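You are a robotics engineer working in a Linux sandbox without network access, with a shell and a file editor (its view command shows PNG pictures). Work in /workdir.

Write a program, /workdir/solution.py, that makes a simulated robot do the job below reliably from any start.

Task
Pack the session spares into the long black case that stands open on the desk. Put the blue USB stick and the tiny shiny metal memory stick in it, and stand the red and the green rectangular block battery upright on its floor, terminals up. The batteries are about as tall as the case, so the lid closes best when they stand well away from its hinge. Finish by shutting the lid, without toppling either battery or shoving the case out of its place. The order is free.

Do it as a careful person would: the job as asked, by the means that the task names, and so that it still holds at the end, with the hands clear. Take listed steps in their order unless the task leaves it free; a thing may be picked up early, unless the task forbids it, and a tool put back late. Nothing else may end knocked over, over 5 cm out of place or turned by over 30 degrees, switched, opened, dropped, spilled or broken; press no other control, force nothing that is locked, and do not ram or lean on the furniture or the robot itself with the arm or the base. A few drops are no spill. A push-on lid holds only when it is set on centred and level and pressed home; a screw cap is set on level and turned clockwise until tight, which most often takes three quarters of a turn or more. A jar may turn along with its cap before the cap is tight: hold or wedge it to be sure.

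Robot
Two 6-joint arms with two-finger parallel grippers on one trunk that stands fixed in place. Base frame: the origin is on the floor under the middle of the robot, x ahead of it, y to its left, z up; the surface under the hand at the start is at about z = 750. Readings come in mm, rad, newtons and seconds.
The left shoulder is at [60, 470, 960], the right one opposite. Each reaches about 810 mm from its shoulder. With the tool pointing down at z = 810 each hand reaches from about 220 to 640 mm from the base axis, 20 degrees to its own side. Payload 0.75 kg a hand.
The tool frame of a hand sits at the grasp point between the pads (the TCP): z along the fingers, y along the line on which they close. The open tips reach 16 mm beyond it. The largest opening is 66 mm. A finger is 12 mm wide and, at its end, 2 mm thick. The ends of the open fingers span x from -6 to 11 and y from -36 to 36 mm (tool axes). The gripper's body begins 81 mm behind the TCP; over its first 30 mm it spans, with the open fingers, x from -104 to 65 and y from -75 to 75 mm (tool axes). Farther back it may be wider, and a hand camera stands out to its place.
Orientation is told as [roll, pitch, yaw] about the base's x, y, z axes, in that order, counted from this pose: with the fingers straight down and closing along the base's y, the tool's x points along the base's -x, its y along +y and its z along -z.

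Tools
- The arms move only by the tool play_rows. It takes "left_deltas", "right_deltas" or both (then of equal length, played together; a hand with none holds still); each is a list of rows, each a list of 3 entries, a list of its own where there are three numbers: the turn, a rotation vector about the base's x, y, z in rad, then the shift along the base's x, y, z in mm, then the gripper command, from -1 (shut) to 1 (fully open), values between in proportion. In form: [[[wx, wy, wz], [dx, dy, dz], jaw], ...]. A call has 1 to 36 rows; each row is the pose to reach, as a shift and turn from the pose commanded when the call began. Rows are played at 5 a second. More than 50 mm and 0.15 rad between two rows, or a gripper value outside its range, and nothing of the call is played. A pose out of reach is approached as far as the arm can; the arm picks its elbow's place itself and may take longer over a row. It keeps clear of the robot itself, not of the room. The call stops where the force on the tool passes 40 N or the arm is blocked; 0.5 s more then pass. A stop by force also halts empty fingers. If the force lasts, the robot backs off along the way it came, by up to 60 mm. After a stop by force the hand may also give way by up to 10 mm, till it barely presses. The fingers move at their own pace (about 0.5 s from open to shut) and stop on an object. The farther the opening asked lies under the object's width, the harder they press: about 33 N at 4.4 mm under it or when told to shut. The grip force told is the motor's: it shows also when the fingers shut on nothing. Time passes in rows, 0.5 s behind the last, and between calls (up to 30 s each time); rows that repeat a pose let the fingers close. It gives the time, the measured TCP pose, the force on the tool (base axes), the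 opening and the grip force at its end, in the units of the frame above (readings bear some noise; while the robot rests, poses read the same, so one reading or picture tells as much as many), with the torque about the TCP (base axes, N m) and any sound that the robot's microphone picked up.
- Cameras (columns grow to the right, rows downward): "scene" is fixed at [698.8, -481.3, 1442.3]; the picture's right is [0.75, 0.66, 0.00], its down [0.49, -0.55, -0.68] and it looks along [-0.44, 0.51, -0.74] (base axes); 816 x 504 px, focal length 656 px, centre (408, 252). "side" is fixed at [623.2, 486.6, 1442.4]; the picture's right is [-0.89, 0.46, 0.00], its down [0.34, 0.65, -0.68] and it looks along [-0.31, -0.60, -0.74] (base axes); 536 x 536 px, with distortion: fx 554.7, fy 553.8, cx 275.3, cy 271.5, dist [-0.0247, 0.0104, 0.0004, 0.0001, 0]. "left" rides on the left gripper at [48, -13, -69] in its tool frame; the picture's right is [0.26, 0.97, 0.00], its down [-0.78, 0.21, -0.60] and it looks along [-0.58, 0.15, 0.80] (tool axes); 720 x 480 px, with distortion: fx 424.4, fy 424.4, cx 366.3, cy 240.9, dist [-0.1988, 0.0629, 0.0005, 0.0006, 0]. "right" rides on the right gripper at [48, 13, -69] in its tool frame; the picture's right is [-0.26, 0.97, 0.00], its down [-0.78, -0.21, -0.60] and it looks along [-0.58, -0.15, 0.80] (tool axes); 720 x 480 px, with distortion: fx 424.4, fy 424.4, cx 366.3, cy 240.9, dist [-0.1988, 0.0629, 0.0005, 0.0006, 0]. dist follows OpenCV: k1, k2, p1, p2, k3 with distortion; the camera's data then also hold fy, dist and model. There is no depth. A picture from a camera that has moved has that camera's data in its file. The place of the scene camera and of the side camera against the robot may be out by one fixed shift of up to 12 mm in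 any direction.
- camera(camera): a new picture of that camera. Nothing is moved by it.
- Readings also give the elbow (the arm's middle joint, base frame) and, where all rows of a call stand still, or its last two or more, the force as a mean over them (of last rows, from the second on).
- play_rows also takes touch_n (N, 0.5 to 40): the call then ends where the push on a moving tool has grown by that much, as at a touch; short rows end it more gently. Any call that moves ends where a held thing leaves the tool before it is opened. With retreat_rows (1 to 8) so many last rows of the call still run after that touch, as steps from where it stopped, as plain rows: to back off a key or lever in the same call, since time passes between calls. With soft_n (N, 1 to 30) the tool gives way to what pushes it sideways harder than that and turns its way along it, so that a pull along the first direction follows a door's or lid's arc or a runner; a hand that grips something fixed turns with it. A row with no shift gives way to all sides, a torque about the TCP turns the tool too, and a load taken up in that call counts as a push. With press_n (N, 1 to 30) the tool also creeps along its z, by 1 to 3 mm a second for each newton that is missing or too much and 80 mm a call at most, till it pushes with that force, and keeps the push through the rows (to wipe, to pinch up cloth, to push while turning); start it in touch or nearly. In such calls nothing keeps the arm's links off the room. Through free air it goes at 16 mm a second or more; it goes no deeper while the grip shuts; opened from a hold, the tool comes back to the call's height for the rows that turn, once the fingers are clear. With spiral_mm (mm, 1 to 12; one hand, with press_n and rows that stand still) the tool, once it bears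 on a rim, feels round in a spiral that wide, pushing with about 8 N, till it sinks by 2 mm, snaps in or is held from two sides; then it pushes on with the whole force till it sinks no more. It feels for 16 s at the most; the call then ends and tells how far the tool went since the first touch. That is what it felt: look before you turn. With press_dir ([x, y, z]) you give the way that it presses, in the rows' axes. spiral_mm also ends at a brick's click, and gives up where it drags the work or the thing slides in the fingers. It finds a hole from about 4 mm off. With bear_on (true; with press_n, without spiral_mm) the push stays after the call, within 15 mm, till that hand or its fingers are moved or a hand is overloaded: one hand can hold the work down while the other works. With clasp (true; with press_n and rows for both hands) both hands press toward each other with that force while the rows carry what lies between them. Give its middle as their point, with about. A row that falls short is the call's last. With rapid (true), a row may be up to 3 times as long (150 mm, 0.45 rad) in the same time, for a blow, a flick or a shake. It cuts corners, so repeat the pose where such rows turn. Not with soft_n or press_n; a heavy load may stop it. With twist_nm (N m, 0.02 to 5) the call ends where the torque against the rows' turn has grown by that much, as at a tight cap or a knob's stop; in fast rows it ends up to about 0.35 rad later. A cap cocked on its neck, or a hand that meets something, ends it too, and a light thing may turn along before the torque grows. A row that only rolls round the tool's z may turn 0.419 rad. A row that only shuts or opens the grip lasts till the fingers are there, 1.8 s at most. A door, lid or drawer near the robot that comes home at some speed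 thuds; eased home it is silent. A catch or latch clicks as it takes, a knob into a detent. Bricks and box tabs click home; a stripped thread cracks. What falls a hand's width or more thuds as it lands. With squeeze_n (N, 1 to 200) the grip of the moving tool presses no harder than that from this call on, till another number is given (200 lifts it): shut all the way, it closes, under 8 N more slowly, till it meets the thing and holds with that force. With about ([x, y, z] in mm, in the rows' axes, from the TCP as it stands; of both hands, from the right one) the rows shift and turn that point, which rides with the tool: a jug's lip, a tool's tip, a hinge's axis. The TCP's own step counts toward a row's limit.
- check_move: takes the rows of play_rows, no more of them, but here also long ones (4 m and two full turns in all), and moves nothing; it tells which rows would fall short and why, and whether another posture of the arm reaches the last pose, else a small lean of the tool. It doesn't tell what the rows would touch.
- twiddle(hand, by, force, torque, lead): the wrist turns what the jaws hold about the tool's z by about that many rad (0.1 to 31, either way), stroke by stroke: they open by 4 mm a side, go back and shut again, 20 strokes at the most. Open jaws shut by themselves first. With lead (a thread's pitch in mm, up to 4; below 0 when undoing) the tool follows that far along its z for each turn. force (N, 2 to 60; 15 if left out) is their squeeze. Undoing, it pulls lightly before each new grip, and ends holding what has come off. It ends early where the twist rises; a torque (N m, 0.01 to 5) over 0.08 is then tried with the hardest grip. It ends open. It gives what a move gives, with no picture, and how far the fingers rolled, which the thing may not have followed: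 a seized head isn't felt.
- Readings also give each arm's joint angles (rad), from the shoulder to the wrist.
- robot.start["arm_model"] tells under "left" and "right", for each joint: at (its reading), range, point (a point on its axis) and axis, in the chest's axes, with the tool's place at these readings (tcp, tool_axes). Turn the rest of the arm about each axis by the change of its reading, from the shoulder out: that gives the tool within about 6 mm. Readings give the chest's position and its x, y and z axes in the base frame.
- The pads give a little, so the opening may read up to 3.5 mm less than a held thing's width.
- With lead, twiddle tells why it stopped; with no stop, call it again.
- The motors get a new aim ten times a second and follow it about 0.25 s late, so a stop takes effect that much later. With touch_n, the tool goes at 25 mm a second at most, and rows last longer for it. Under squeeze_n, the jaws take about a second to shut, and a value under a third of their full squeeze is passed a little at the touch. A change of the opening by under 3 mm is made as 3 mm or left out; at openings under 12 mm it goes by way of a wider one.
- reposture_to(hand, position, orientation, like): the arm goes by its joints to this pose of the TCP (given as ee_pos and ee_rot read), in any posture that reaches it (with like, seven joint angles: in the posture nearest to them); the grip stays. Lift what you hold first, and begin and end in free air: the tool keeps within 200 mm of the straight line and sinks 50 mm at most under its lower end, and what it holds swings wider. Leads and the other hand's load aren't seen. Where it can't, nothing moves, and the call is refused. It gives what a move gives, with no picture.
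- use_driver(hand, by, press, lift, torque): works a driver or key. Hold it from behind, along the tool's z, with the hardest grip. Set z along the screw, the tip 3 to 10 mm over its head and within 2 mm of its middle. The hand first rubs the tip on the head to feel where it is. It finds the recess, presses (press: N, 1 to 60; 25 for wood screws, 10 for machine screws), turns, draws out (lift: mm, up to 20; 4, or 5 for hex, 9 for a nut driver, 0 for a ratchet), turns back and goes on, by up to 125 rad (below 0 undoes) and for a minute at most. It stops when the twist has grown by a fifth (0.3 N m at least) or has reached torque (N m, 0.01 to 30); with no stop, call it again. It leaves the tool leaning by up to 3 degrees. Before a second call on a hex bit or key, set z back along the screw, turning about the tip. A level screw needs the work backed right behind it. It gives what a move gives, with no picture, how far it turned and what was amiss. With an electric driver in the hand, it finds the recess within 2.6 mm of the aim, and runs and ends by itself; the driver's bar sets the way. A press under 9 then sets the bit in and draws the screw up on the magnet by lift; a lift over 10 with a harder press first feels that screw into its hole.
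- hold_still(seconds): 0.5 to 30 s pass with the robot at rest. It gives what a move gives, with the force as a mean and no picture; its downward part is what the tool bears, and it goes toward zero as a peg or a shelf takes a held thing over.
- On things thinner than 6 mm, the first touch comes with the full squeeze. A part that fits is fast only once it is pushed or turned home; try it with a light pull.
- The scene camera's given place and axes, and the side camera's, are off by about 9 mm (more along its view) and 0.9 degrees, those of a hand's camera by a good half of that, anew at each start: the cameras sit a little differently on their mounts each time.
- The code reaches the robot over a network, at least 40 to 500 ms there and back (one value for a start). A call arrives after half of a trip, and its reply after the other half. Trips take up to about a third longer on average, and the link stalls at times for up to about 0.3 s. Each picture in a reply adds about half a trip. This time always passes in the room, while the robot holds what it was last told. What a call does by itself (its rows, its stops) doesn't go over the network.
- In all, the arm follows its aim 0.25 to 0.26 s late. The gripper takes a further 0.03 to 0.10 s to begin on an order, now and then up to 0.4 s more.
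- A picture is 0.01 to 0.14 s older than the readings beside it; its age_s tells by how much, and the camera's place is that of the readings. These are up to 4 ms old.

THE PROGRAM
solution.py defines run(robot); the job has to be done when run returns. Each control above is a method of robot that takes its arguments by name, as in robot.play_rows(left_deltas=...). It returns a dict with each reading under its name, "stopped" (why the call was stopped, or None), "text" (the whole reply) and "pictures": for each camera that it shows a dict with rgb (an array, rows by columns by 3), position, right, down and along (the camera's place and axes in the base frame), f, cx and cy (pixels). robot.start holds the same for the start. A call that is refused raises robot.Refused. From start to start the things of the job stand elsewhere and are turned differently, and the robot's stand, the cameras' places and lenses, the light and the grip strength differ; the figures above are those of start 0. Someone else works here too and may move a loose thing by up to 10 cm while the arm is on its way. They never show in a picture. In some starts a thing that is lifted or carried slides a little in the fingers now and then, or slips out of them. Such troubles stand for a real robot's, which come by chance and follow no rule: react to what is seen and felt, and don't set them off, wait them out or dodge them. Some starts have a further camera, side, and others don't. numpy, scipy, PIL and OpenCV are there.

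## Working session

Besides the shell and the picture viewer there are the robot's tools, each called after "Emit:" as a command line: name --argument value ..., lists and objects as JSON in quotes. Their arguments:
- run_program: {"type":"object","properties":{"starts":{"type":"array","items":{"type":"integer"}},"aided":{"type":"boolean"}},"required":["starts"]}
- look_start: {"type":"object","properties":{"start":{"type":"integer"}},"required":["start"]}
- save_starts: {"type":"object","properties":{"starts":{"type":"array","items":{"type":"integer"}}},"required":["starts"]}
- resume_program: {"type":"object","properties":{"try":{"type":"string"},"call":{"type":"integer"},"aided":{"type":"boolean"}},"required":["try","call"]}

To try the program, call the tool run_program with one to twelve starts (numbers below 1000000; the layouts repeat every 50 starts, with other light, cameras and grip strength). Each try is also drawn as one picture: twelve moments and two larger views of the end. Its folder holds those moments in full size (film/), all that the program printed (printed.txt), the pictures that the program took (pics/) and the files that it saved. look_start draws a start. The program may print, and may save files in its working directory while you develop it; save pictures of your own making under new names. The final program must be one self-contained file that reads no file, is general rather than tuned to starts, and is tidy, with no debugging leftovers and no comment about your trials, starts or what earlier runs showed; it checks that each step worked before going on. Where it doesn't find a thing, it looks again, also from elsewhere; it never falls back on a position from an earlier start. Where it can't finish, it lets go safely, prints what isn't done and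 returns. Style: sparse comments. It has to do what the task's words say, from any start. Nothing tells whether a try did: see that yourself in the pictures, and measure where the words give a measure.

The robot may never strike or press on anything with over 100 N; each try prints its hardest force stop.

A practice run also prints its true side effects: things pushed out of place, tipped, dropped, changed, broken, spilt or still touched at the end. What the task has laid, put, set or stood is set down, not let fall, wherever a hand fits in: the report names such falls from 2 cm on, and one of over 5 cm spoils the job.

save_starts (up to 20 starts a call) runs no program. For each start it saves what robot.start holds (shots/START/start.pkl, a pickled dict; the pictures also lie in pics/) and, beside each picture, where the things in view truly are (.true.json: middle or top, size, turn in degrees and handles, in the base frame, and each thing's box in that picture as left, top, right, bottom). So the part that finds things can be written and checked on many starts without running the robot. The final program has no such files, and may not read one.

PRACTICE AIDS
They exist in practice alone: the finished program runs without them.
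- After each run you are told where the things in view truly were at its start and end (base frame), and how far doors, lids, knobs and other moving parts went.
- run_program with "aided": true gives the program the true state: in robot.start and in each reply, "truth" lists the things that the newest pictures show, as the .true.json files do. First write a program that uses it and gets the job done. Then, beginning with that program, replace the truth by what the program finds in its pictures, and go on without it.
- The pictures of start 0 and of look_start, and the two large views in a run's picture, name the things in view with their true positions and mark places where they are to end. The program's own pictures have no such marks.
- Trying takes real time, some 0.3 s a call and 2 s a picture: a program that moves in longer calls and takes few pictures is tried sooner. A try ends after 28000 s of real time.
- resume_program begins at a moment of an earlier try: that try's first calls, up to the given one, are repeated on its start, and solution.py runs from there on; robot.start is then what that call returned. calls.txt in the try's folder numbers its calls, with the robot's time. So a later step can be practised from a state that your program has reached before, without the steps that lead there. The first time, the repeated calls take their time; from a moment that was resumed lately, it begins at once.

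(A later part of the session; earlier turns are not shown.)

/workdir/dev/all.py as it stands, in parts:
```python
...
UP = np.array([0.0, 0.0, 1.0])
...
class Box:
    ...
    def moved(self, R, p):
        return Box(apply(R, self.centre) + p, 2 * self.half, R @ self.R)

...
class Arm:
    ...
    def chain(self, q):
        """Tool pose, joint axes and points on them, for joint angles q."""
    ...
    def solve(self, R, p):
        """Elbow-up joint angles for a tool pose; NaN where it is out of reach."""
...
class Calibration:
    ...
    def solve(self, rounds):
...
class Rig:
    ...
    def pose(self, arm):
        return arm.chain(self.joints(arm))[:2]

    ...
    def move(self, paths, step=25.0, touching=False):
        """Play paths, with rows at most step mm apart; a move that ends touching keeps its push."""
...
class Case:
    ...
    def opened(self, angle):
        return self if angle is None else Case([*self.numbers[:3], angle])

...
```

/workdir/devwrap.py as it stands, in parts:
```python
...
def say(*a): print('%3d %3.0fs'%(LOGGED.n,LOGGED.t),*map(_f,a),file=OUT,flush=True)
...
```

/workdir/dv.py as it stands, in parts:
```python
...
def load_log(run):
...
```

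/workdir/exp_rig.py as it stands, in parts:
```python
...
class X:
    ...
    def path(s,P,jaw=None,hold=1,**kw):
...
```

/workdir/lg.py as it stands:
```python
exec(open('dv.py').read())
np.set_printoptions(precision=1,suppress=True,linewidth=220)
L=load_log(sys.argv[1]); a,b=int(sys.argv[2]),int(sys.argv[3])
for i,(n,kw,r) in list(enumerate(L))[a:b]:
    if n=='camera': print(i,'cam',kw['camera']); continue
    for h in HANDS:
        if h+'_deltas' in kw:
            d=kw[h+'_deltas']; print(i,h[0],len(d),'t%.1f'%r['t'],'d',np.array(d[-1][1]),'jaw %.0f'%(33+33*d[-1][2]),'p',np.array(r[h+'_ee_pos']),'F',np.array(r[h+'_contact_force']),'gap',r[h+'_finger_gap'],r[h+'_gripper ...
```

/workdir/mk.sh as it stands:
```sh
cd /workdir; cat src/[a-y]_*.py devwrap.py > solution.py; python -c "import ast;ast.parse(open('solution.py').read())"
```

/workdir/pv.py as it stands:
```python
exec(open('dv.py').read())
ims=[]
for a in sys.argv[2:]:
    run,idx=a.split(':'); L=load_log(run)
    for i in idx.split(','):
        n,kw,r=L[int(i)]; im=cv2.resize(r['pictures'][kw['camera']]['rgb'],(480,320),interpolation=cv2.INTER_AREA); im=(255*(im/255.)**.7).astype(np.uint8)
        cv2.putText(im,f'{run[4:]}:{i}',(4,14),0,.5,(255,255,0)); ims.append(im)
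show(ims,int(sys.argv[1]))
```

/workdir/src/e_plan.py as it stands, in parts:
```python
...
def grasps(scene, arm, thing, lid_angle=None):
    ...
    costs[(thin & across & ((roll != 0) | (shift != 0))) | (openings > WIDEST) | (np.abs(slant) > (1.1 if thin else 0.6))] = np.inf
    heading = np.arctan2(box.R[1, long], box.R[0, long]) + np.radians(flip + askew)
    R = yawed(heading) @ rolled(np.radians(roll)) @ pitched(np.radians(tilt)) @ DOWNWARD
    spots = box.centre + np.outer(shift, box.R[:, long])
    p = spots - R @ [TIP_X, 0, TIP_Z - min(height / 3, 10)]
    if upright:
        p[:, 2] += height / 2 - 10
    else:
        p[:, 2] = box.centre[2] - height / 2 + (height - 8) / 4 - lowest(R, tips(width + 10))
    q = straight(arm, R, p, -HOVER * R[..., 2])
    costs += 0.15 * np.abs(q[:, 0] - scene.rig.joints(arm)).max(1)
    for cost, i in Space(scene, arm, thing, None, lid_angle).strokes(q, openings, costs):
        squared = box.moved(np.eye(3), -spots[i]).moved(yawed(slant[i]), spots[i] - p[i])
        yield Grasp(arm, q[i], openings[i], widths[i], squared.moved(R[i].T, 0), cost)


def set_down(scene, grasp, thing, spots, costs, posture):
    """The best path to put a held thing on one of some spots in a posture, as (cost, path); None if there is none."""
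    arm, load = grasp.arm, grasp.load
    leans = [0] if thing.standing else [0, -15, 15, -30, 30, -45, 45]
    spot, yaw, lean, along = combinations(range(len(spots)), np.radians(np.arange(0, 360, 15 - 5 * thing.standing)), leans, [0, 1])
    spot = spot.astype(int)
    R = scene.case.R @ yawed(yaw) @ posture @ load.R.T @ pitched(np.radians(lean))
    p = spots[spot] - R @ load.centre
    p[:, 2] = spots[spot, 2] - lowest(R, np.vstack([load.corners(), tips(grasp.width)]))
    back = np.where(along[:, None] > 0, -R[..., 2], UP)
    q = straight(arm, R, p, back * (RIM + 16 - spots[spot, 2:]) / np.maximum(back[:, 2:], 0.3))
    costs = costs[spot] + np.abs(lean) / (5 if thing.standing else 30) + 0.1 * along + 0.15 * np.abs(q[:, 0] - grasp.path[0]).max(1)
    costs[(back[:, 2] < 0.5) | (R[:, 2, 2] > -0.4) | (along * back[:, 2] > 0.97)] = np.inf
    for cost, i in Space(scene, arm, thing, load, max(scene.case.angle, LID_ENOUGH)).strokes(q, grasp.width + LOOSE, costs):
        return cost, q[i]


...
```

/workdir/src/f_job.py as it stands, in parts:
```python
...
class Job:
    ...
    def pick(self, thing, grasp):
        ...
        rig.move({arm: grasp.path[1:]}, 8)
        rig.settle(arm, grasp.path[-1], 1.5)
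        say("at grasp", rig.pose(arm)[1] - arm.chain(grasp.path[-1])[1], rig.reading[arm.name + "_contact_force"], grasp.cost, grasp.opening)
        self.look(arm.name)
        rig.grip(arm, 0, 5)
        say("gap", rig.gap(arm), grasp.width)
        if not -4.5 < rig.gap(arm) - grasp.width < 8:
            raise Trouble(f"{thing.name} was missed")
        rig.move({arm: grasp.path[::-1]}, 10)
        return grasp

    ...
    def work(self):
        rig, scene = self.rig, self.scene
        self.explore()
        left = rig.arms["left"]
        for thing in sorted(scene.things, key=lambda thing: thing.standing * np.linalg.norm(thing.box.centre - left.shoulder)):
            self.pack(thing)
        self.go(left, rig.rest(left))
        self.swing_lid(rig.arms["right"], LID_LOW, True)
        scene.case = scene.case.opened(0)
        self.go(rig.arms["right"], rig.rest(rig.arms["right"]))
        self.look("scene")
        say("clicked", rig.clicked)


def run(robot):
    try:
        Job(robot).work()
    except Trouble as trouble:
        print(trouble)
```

View /workdir/dev/m.png

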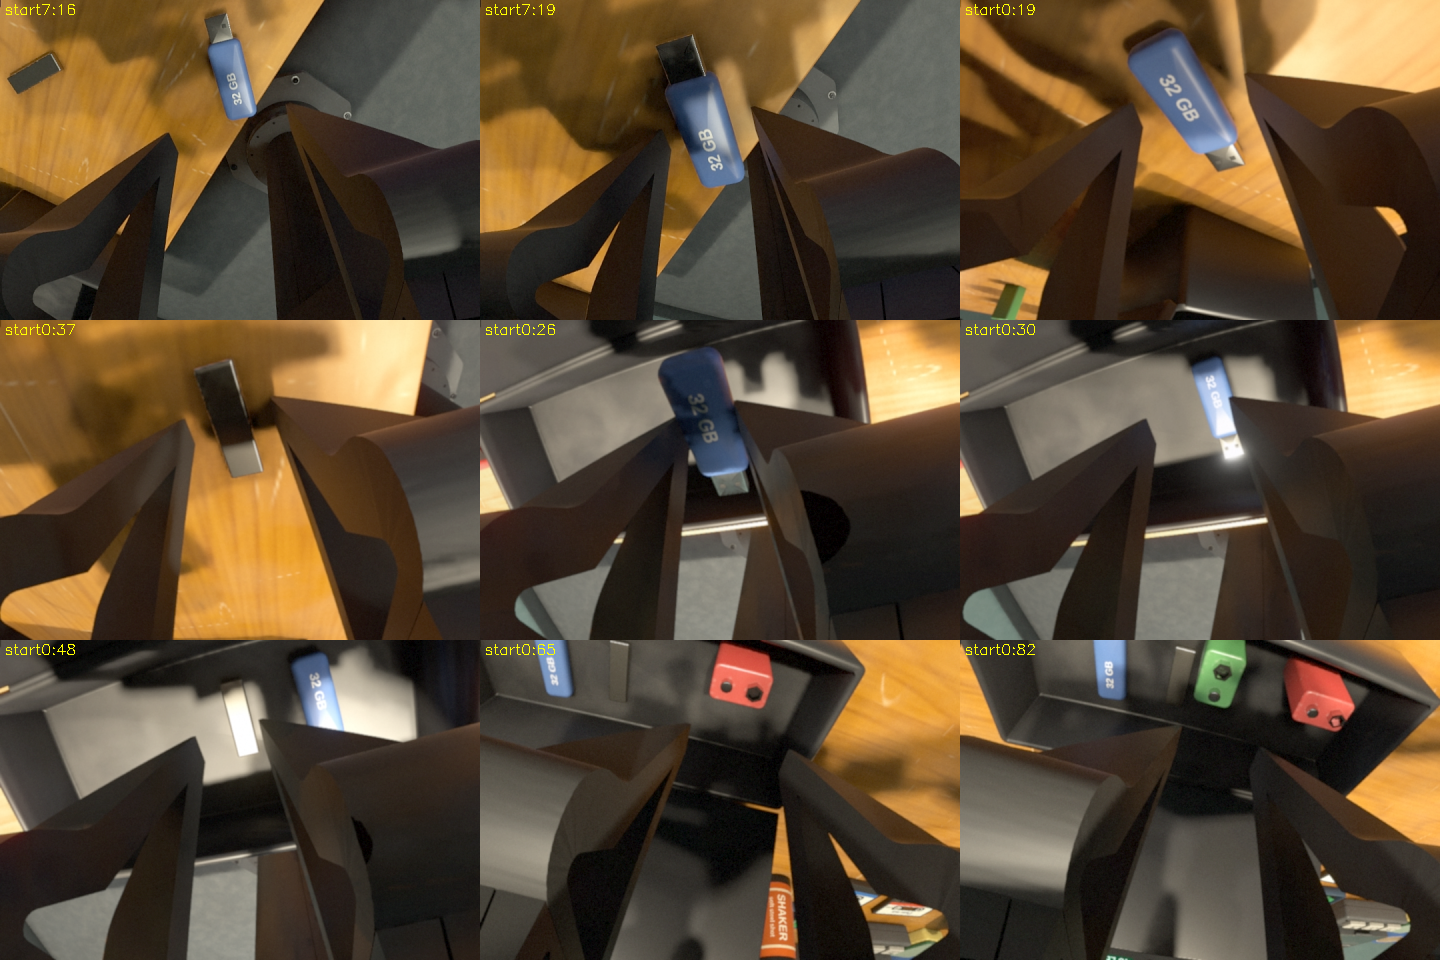

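```bash
cd /workdir; grep -i -B6 -A2 click runs/006_start4/out.txt | cut -c1-250; python - <<'E'
exec(open('dv.py').read())
L=load_log('010_start7'); print(L[20][2]['text'])
E
```

```text
(105, [102.2, ([380.0, 0.0, 776.0], -90.0)]) 79.9 true [471.7 -87.5 896.1] lead [-1.4  3.5 -2. ] [ 0.2 -1.3  0.8] F [16.6, 9.8, -3.0] 0.0 [('stops so far', '1, the hardest at 46 N')]
(95, [95.0, ([380.0, 0.0, 776.0], -90.0)]) 81.8 true [457.7 -87.3 902. ] lead [-2.   3.2 -2.9] [ 0.2 -1.3  0.9] F [17.9, 11.2, -3.4] 0.0 [('stops so far', '1, the hardest at 46 N')]
(85, [87.7, ([380.0, 0.0, 776.0], -90.0)]) 83.7 true [443.  -87.7 906.1] lead [-2.7  3.5 -4.5] [ 0.2 -1.1  0.9] F [16.9, 9.9, -1.9] 0.0 [('stops so far', '1, the hardest at 46 N')]
(70, [75.3, ([380.0, 0.0, 776.0], -90.0)]) 86.0 true [419.7 -87.3 906.1] lead [-2.7  3.1 -6. ] [ 0.1 -1.1  0.9] F [16.7, 10.5, -3.6] 0.0 [('stops so far', '1, the hardest at 46 N')]
('back', [75.3, ([380.0, 0.0, 776.0], -90.0)]) 89.5 true [445.9 -85.8 931.3] lead [  0.3   1.6 -20.8] [-0.8  0.4  0.7] F [-15.3, -8.7, -0.6] 0.0 [('stops so far', '1, the hardest at 46 N')]
(55, [61.1, ([380.0, 0.0, 776.0], -90.0)]) 93.5 true [397.4 -87.1 900. ] lead [-2.4  2.8 -7.3] [ 0.3 -0.9  1. ] F [15.7, 10.3, -2.7] 0.0 [('stops so far', '1, the hardest at 46 N')]
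(40, [-0.0, ([380.0, 0.0, 776.0], -90.0)]) 95.8 true [377.1 -87.3 888.5] lead [-1.5  3.1 -8.7] [ 0.  -0.8  0.9] F [13.8, 10.1, -3.8] 0.0 [('heard', 'click'), ('stops so far', '1, the hardest at 46 N')]
('back', [-0.0, ([380.0, 0.0, 776.0], -90.0)]) 99.3 true [394.1 -86.6 910.8] lead [ 1.5  2.3 -7.2] [ 0.4 -0.6  0.8] F [-3.6, -0.2, -7.8] 0.0 [('stops so far', '1, the hardest at 46 N')]
(25, [-0.0, ([380.0, 0.0, 776.0], -90.0)]) 103.2 true [362.1 -87.  874.2] lead [ -1.9   2.7 -11.9] [-0.  -0.6  0.8] F [11.5, 8.0, -4.8] 0.0 [('stops so far', '1, the hardest at 46 N')]
t: 49.2
left_ee_pos: [319.9, 380.4, 965.9]
left_ee_rot: [0.004, -0.011, -0.783]
left_contact_force: [-4.1, 1.8, -2.8]
left_mean force: [3.76, -1.15, -1.18]
left_wrist_torque: [-0.19, -0.34, 0.01]
left_finger_gap: 66.0
left_gripper_force: 0.1
left_joint angles: [0.332, -0.229, 0.0, 2.14, 0.002, 1.22, -0.454]
left_elbow: [50.9, 473.0, 1266.1]
right_ee_pos: [316.0, -262.1, 766.0]
right_ee_rot: [-0.01, 0.022, 2.37]
right_contact_force: [-0.2, 1.0, 3.4]
right_mean force: [-1.48, -0.78, 13.79]
right_wrist_torque: [0.08, -0.33, 0.06]
right_finger_gap: 17.2
right_gripper_force: 12.9
right_joint angles: [0.695, 0.372, 0.0, 2.197, -0.042, 0.56, -1.639]
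right_elbow: [186.0, -364.8, 1217.9]
right joints allow a turn about the tool's z of: [4.712, -1.396]
chest position: [0.0, -0.0, 960.2]
chest axes: [[1.0, 0.0, 0.0002], [0.0, 1.0, 0.0], [-0.0002, 0.0, 1.0]]
stops so far: 1, the hardest at 40 N
stopped in row 3 (right hand): the force on the tool passed its limit at 40 N (the readings are from after the stop); the commanded pose is now the measured one
```

```bash
cd /workdir; python - <<'E'
s=open('src/e_plan.py').read()
s=s.replace("(height - 8) / 4 - lowest","min(0.4 * height - 1.5, 4) - lowest")
s=s.replace("np.abs(lean) / (5 if thing.standing else 30)","(lean / 20) ** 2")
open('src/e_plan.py','w').write(s)
s=open('src/f_job.py').read()
s=s.replace('''        scene.case = scene.case.opened(0)
''','''        scene.case = scene.case.opened(0)
        arm = rig.arms["right"]
        R, p = rig.pose(arm)
        inward = scene.case.R @ [0, 55, 0]
        rig.move({arm: arm.solve(R, p + np.array([15 * UP, 15 * UP + inward]))}, 10)
        for dz in (4, 0, -4, -8, -12):
            rig.move({arm: arm.solve(R, p + inward + dz * UP)}, 5, True)
            say("press", dz, rig.pose(arm)[1] - p, rig.reading["right_contact_force"], rig.clicked)
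        rig.move({arm: arm.solve(R, p + inward + 30 * UP)}, 10)
''')
s=s.replace('''        rig.move({arm: grasp.path[::-1]}, 10)
''','''        R, p = rig.pose(arm)
        grasp.load = grasp.load.moved(np.eye(3), (arm.chain(grasp.path[-1])[1] - p) @ R * [1, 0, 1])
        rig.move({arm: grasp.path[::-1]}, 10)
''')
open('src/f_job.py','w').write(s)
E
sh mk.sh
```

```text
(no output)
```

Emit:
run_program --starts '[7,2,12]'

```text
start 7: the program ran to its end; ended at 258 s after 110 calls; force stops 0; side effects: none; picture: runs/011_start7/film.png
truly, at the start (base frame, mm): usb stick middle [324.0, -273.0, 754.0], turned -46.0 degrees; microphone case inside top [380.0, 0.0, 755.0], turned -90.0 degrees; memory stick middle [431.0, -213.0, 752.0], turned 50.0 degrees; block battery middle [318.0, 142.0, 774.0], turned -99.0 degrees; block battery middle [524.0, 94.0, 774.0], turned -133.0 degrees; microphone case lid middle [455.0, 0.0, 848.0], turned to 115.0 degrees (shut 0.0, open 115.0); microphone case middle [380.0, 0.0, 776.0], turned -90.0 degrees; percussion shaker middle [615.0, 185.0, 805.0], turned -90.0 degrees; touch stylus middle [590.0, 50.0, 754.0], turned -85.0 degrees
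truly, at the end (base frame, mm): usb stick middle [402.0, -52.0, 759.0], turned -11.0 degrees; memory stick middle [398.0, -12.0, 757.0], turned 170.0 degrees; block battery middle [391.0, 78.0, 779.0], turned 171.0 degrees; block battery middle [378.0, 50.0, 834.0], turned -94.0 degrees; microphone case lid middle [397.0, 8.0, 806.0], turned to 0.9 degrees (shut 0.0, open 115.0); microfibre cloth middle [471.0, -549.0, 753.0], its own corners [[305.0, -379.0, 753.0], [303.0, -703.0, 754.0], [626.0, -711.0, 753.0], [628.0, -388.0, 755.0]], 100% lying open; cassette middle [605.0, 290.0, 755.0], turned -96.0 degrees; cassette middle [620.0, 420.0, 755.0], turned -86.0 degrees; percussion shaker middle [615.0, 185.0, 805.0], turned -90.0 degrees; microphone case middle [399.0, 8.0, 776.0], turned -101.0 degrees; green patch lead middle [699.0, -266.0, 771.0]; tape stop key middle [722.0, 376.0, 795.0], slid to -0.0 (shut 0.0, open 4.0); rechargeable battery middle [700.0, 301.0, 761.0], turned 0.0 degrees; tape play key middle [722.0, 420.0, 795.0], slid to -0.0 (shut 0.0, open 4.0); rechargeable battery middle [700.0, 269.0, 761.0], turned 0.0 degrees; battery tray middle [700.0, 270.0, 758.0], turned -90.0 degrees
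truly, parts that move: microphone case lid turns from 0 (shut) to 115 (open) degrees: 115 at the start, 0.6 to 115 on the way, 0.9 at the end; tape stop key slides from 0 (shut) to 4 (open) mm: -0 at the start, -0 to -0 on the way, -0 at the end; tape rewind key slides from 0 (shut) to 4 (open) mm: -0 at the start, -0 to -0 on the way, -0 at the end; tape play key slides from 0 (shut) to 4 (open) mm: -0 at the start, -0 to -0 on the way, -0 at the end; lead test button slides from 0 (shut) to 2 (open) mm: -0 at the start, -0 to -0 on the way, -0 at the end

start 2: the program ran to its end; ended at 106 s after 37 calls; force stops 0; side effects: mic case was pushed out of place; picture: runs/011_start2/film.png
truly, at the start (base frame, mm): usb stick middle [403.0, -369.0, 754.0], turned 1.0 degrees; microphone case inside top [430.0, -50.0, 755.0], turned -90.0 degrees; memory stick middle [525.0, -114.0, 752.0], turned -121.0 degrees; block battery middle [463.0, 119.0, 774.0], turned 111.0 degrees; block battery middle [590.0, 90.0, 774.0], turned 30.0 degrees; microphone case lid middle [505.0, -50.0, 848.0], turned to 115.0 degrees (shut 0.0, open 115.0); microphone case middle [430.0, -50.0, 776.0], turned -90.0 degrees; percussion shaker middle [665.0, 135.0, 805.0], turned -90.0 degrees; touch stylus middle [640.0, -1.0, 754.0], turned -85.0 degrees; cassette middle [655.0, 240.0, 755.0], turned -96.0 degrees
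truly, at the end (base frame, mm): usb stick middle [502.0, -89.0, 759.0], turned -147.0 degrees; memory stick middle [572.0, -84.0, 752.0], turned -56.0 degrees; block battery middle [463.0, 119.0, 774.0], turned 111.0 degrees; block battery middle [590.0, 90.0, 774.0], turned 30.0 degrees; microphone case lid middle [471.0, -38.0, 805.0], turned to -0.0 degrees (shut 0.0, open 115.0); microphone case middle [473.0, -37.0, 776.0], turned -57.0 degrees; touch stylus middle [640.0, -1.0, 754.0], turned -85.0 degrees; red patch lead middle [738.0, -137.0, 769.0]; yellow patch lead middle [730.0, -214.0, 769.0]; screen cleaning pad middle [735.0, 20.0, 764.0], turned -98.0 degrees; green patch lead middle [749.0, -316.0, 771.0]; percussion shaker middle [665.0, 135.0, 805.0], turned -90.0 degrees; cassette middle [655.0, 240.0, 755.0], turned -96.0 degrees; dusting brush middle [820.0, 11.0, 756.0], turned -87.0 degrees; red patch plug middle [891.0, -106.0, 812.0], turned -90.0 degrees; rechargeable battery middle [750.0, 189.0, 761.0], turned 0.0 degrees
truly, parts that move: microphone case lid turns from 0 (shut) to 115 (open) degrees: 115 at the start, -0 to 115 on the way, -0 at the end; tape stop key slides from 0 (shut) to 4 (open) mm: -0 at the start, -0 to -0 on the way, -0 at the end
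the memory stick is gone

start 12: the program ran to its end; ended at 59 s after 21 calls; force stops 0; side effects: none; picture: runs/011_start12/film.png
truly, at the start (base frame, mm): usb stick middle [427.0, -337.0, 754.0], turned 169.0 degrees; microphone case inside top [480.0, -50.0, 755.0], turned -90.0 degrees; memory stick middle [597.0, -203.0, 752.0], turned 121.0 degrees; block battery middle [463.0, 179.0, 774.0], turned -10.0 degrees; block battery middle [522.0, 145.0, 774.0], turned -171.0 degrees; microphone case lid middle [555.0, -50.0, 848.0], turned to 115.0 degrees (shut 0.0, open 115.0); microphone case middle [480.0, -50.0, 776.0], turned -90.0 degrees; percussion shaker middle [715.0, 135.0, 805.0], turned -90.0 degrees; touch stylus middle [690.0, -1.0, 754.0], turned -85.0 degrees
truly, at the end (base frame, mm): usb stick middle [490.0, -303.0, 754.0], turned 159.0 degrees; microphone case inside top [480.0, -50.0, 755.0], turned -90.0 degrees; memory stick middle [597.0, -203.0, 752.0], turned 121.0 degrees; block battery middle [463.0, 179.0, 774.0], turned -10.0 degrees; block battery middle [522.0, 145.0, 774.0], turned -171.0 degrees; microphone case lid middle [555.0, -50.0, 848.0], turned to 115.0 degrees (shut 0.0, open 115.0); microfibre cloth middle [570.0, -599.0, 753.0], its own corners [[405.0, -430.0, 753.0], [403.0, -753.0, 754.0], [726.0, -761.0, 753.0], [728.0, -438.0, 755.0]], 100% lying open; microphone case middle [480.0, -50.0, 776.0], turned -90.0 degrees; green patch lead middle [799.0, -316.0, 771.0]; yellow patch lead middle [780.0, -214.0, 769.0]; headphone lead middle [824.0, -402.0, 786.0]; red patch lead middle [788.0, -137.0, 769.0]; touch stylus middle [690.0, -1.0, 754.0], turned -85.0 degrees
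truly, parts that move: microphone case lid turns from 0 (shut) to 115 (open) degrees: 115 at the start, 115 to 115 on the way, 115 at the end
the USB stick was missed
```

```bash
cd /workdir; cat runs/011_start{7,2,12}/out.txt
```

```text
 14  14s case [377.5   3.7   0.    2. ] 0.18
 14  14s the red battery 0.71 [314.2 146.2 774. ]
 14  14s the green battery 0.76 [521.2  98.8 774. ]
 14  14s the USB stick 0.84 [ 317.2 -266.2  754.5]
 14  14s the memory stick 0.80 [ 428.5 -210.   752.5]
 14  14s plan the USB stick (1.96 0.26) None
 16  40s hover the USB stick 0.94 319.28 [-0.8  0.8  0. ]
 18  45s at grasp [-1.2 -0.5 -0. ] (1.60 3.20 5.40) 0.11 34.00
 20  48s gap 16.80 18.00
 24  57s down [-0.   1.4  2.9] (0.30 1.20 7.40) 1.70 16.80
 25  58s put [  6.  -60.1 759.4]
 27  62s plan the memory stick (2.13 0.51) None
 29  70s hover the memory stick 0.73 266.85 [-0.5  0.   0. ]
 32  77s at grasp [-0.1 -0.3  0.6] (-16.40 -11.00 7.10) 0.20 30.82
 34  80s gap 10.90 12.00
 41  95s down [-0.7 -0.2  0.6] (-5.20 -6.30 7.00) 1.77 10.90
 42  98s put [  6.  -20.1 757.4]
 45 106s plan the red battery (0.59 0.09) None
 47 109s hover the red battery 0.70 308.83 [ 0.8 -0.5  0. ]
 51 115s at grasp [-0.9  0.1 -1.1] (-3.10 4.80 -3.50) 0.00 34.00
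 53 117s gap 16.30 18.00
 60 130s down [ 1.4 -1.3  0.7] (2.80 -3.80 5.20) 0.54 16.30
 61 133s put [-22.2  70.  779. ]
 63 136s plan the green battery None (2.98 1.15)
 70 160s   !! None click
 72 165s hover the green battery 0.90 343.07 [-0.8 -0.8  0. ]
 74 170s at grasp [-0.1 -0.5  0.6] (-16.80 13.30 2.80) 0.85 42.00
 76 173s gap 25.50 26.00
 90 212s down [12.7 -8.8 44.5] (-2.20 1.00 33.70) 1.62 25.80
 91 215s put [-22.  20. 779.]
103 248s press 4 [-1.1 55.   4.4] (-8.00 -7.60 7.00) True
104 249s press 0 [ 0.7 56.1  3.9] (-6.00 -5.40 10.30) True
105 250s press -4 [ 1.7 56.9  3.7] (-8.10 -6.60 13.10) True
106 251s press -8 [ 2.7 58.   3.1] (-9.10 -9.00 16.70) True
107 252s press -12 [ 3.3 58.9  3.1] (-9.80 -10.00 20.80) True
110 257s clicked True
 14  16s case [431.5 -46.8   0.    2. ] 0.23
 14  16s the red battery 0.87 [462.  121.2 774. ]
 14  16s the green battery 0.83 [589.  94. 774.]
 14  16s the USB stick 0.85 [ 402.8 -367.   754.5]
 14  16s the memory stick 0.77 [ 526.5 -110.5  752.5]
 14  16s plan the USB stick (1.98 0.12) None
 16  42s hover the USB stick 0.92 345.13 [-0.8  0.2  0. ]
 18  48s at grasp [-0.5  0.   1.2] (4.30 -0.40 5.30) 0.02 34.00
 20  51s gap 16.90 18.00
 24  65s down [0.9 0.8 4.4] (-12.20 -12.80 10.10) 1.86 16.90
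 25  68s put [  5.7 -60.2 759.5]
 27  71s plan the memory stick None (7.41 4.97)
 33 102s   !! None click
 35 104s hover the memory stick 0.21 269.23 [-5.2  7.   0. ]
 37 104s moved the memory stick 0.33 132.66 [117.  75.   0.]
 14  19s case [484.  -47.5   0.    2. ] 0.21
 14  19s the red battery 0.84 [464.8 182.  774. ]
 14  19s the green battery 0.73 [523.8 148.5 774. ]
 14  19s the USB stick 0.92 [ 438.5 -336.5  754.5]
 14  19s the memory stick 0.84 [ 601.2 -199.8  752.5]
 14  19s plan the USB stick (2.34 0.14) None
 16  46s hover the USB stick 0.95 334.33 [0.2 0.  0. ]
 19  55s at grasp [-0.2  0.  -0.2] (-10.30 -3.20 -0.80) 0.00 34.00
 21  59s gap 0.00 18.00
```

View /workdir/runs/011_start7/film.png

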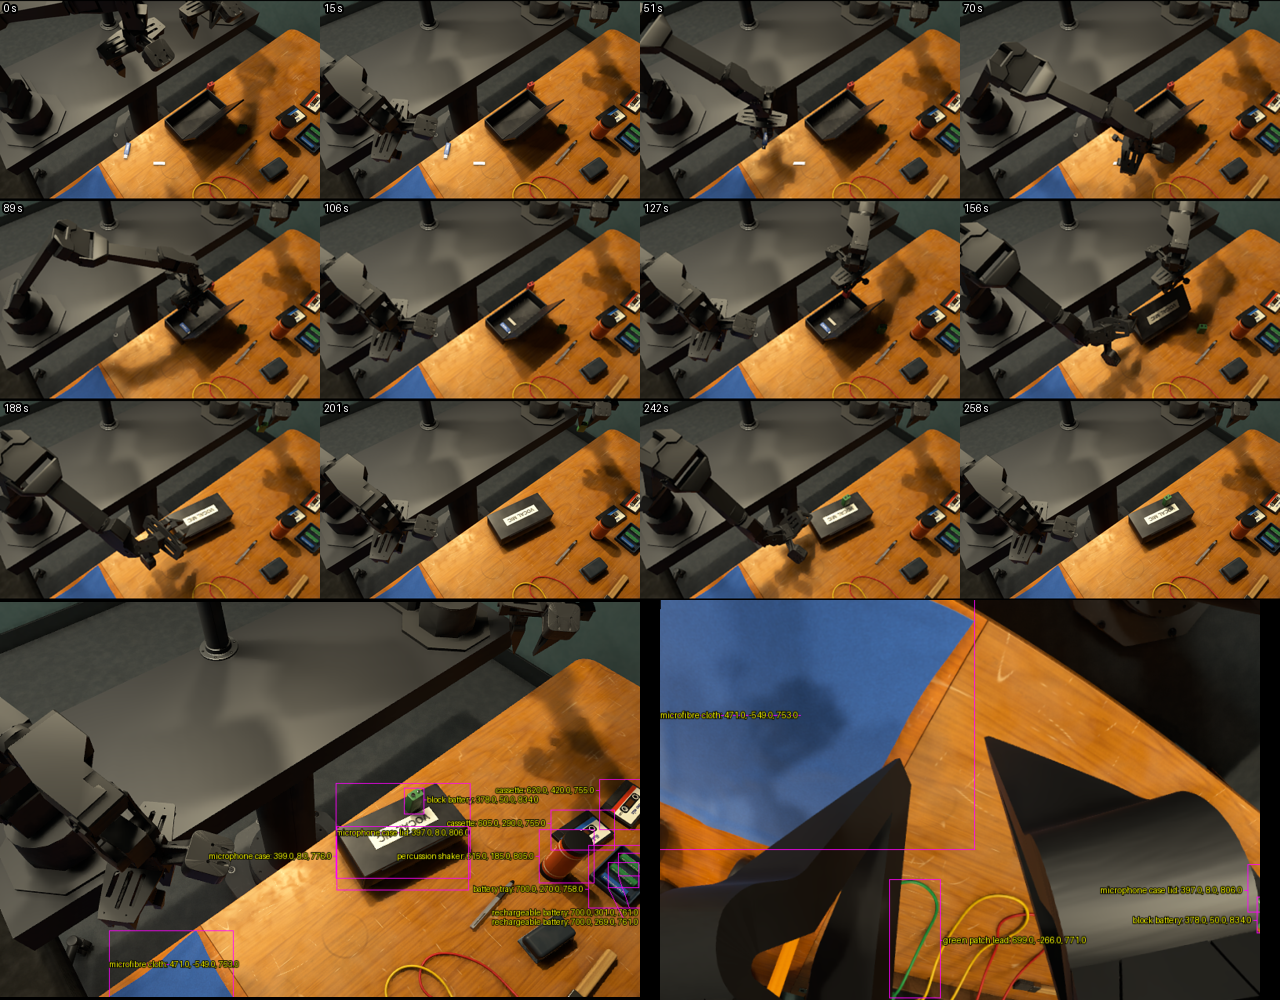

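```bash
cd /workdir; python lg.py 011_start7 63 72; python lg.py 011_start2 27 36; python lg.py 010_start0 83 93; cat runs/011_start7/calls.txt | sed -n 60,72p | cut -c1-150; ls runs/011_start7/film
```

```text
63 cam left
64 r 27 t143.6 d [142.4 236.7 -97.6] jaw 26 p [ 462.5 -150.5  871.1] F [-12.3  -6.1   4.5] gap 25.8 0.1  
65 r 2 t144.7 d [-7.4  3.3 14.2] jaw 26 p [ 456.5 -146.   871.3] F [13.8  4.  -7.4] gap 25.8 0.0  
66 r 2 t145.7 d [ 4.7 -4.4  3.4] jaw 26 p [ 458.9 -149.5  872. ] F [ 8.3  3.6 -8.3] gap 25.8 0.1  
67 cam right
68 r 7 t148.1 d [ -0.7  45.  -11. ] jaw 26 p [ 459.7 -107.6  876. ] F [-12.   -7.9   4.5] gap 25.8 0.0  
69 r 36 t155.8 d [-106.7   -2.4  -24.9] jaw 26 p [ 358.1 -108.4  859. ] F [3.9 2.1 5.6] gap 26.0 0.7  
70 r 16 t159.6 d [-22.7   1.2 -36.2] jaw 26 p [ 334.1 -106.2  820.9] F [3.2 1.9 4.6] gap 25.8 0.1  click
71 l 23 t164.8 d [161.4  44.2 -12.3] jaw 45 p [513.9 109.4 865.7] F [-15.8  11.3   2.1] gap 45.4 0.2  
27 cam right
28 l 26 t79.4 d [ 193.4 -282.   -91.9] jaw 26 p [508.9 100.8 871.4] F [-17.3   8.4   4.1] gap 26.0 0.1  
29 cam left
30 l 7 t82.1 d [  0.1 -42.2   0.4] jaw 26 p [508.7  59.1 870.8] F [-17.8  12.2   4.8] gap 26.0 0.0  
31 l 36 t90.0 d [-100.1    0.6   -4.1] jaw 26 p [413.3  59.9 857.9] F [14.8 -6.1 -4.8] gap 26.2 0.6  
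32 l 17 t94.1 d [-27.1   0.8 -55.3] jaw 26 p [386.8  57.8 819.4] F [ 3.2 -1.8  4.4] gap 26.2 0.2  
33 r 36 t102.1 d [ 67.  -22.9   3. ] jaw 45 p [ 499.7 -133.6  855.9] F [-21.2 -10.6   0.7] gap 44.9 0.0  click
34 r 8 t104.4 d [ 44.1 -21.4 -32.9] jaw 45 p [ 541.6 -154.1  821.4] F [-22.7  -8.7   3.5] gap 44.9 0.1  
35 cam right
83 l 15 t198.9 d [-106.8  365.8   89.4] jaw 27 p [311.1 380.1 969.7] F [11.7 -4.4 -0.6] gap 27.4 0.1  
84 r 27 t205.2 d [208.7 225.9 -86.5] jaw 26 p [ 519.6 -153.4  881.3] F [-15.3  -5.4   4.1] gap 25.9 0.0  
85 cam right
86 r 7 t208.2 d [-2.9 45.1  2.1] jaw 26 p [ 517.3 -110.8  883.2] F [-14.6  -7.1   3.8] gap 25.9 0.2  
87 r 36 t216.2 d [-96.7  -0.6  -7.1] jaw 26 p [ 422.6 -110.6  867.2] F [13.2  4.2 -7.5] gap 25.9 0.2  
88 r 17 t220.4 d [-24.4  -0.1 -53.5] jaw 26 p [ 401.1 -109.5  829.1] F [ 0.7 -0.7  3.7] gap 25.9 0.9  
89 cam right
90 r 10 t224.1 d [  3.3 -43.2  14.3] jaw 26 p [ 399.9 -152.3  828.5] F [10.3  6.  -9.7] gap 25.9 0.0  
91 r 15 t228.0 d [ -88.4 -228.5  127.7] jaw 26 p [ 316.5 -378.6  967.8] F [12.2  5.   0.3] gap 25.9 0.1  
92 cam scene
60 130.4 s play_rows
61 133.0 s play_rows
62 136.0 s play_rows
63 136.1 s camera
64 143.6 s play_rows
65 144.7 s play_rows
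66 145.7 s play_rows
67 145.7 s camera
68 148.1 s play_rows
69 155.8 s play_rows
70 159.6 s play_rows
71 164.8 s play_rows
72 164.8 s camera
00_0s.png
01_15s.png
02_51s.png
03_70s.png
04_89s.png
05_106s.png
06_127s.png
07_156s.png
08_188s.png
09_201s.png
10_242s.png
11_258s.png
```

```bash
cd /workdir; python pv.py 2 011_start7:67 011_start2:29 010_start0:85,89; python - <<'E'
import cv2,numpy as np
a=cv2.imread('dev/m.png'); b=cv2.imread('runs/011_start7/film/07_156s.png'); print(b.shape)
import glob
c=cv2.imread(sorted(glob.glob('runs/010_start0/film/*'))[10])
f=lambda i:(255*(cv2.resize(i[170:420,270:645],(480,320))/255.)**.6).astype(np.uint8)
cv2.imwrite('dev/m.png',np.hstack([a,np.vstack([f(b),f(c)])]))
E
```

```text
(400, 640, 3)
```

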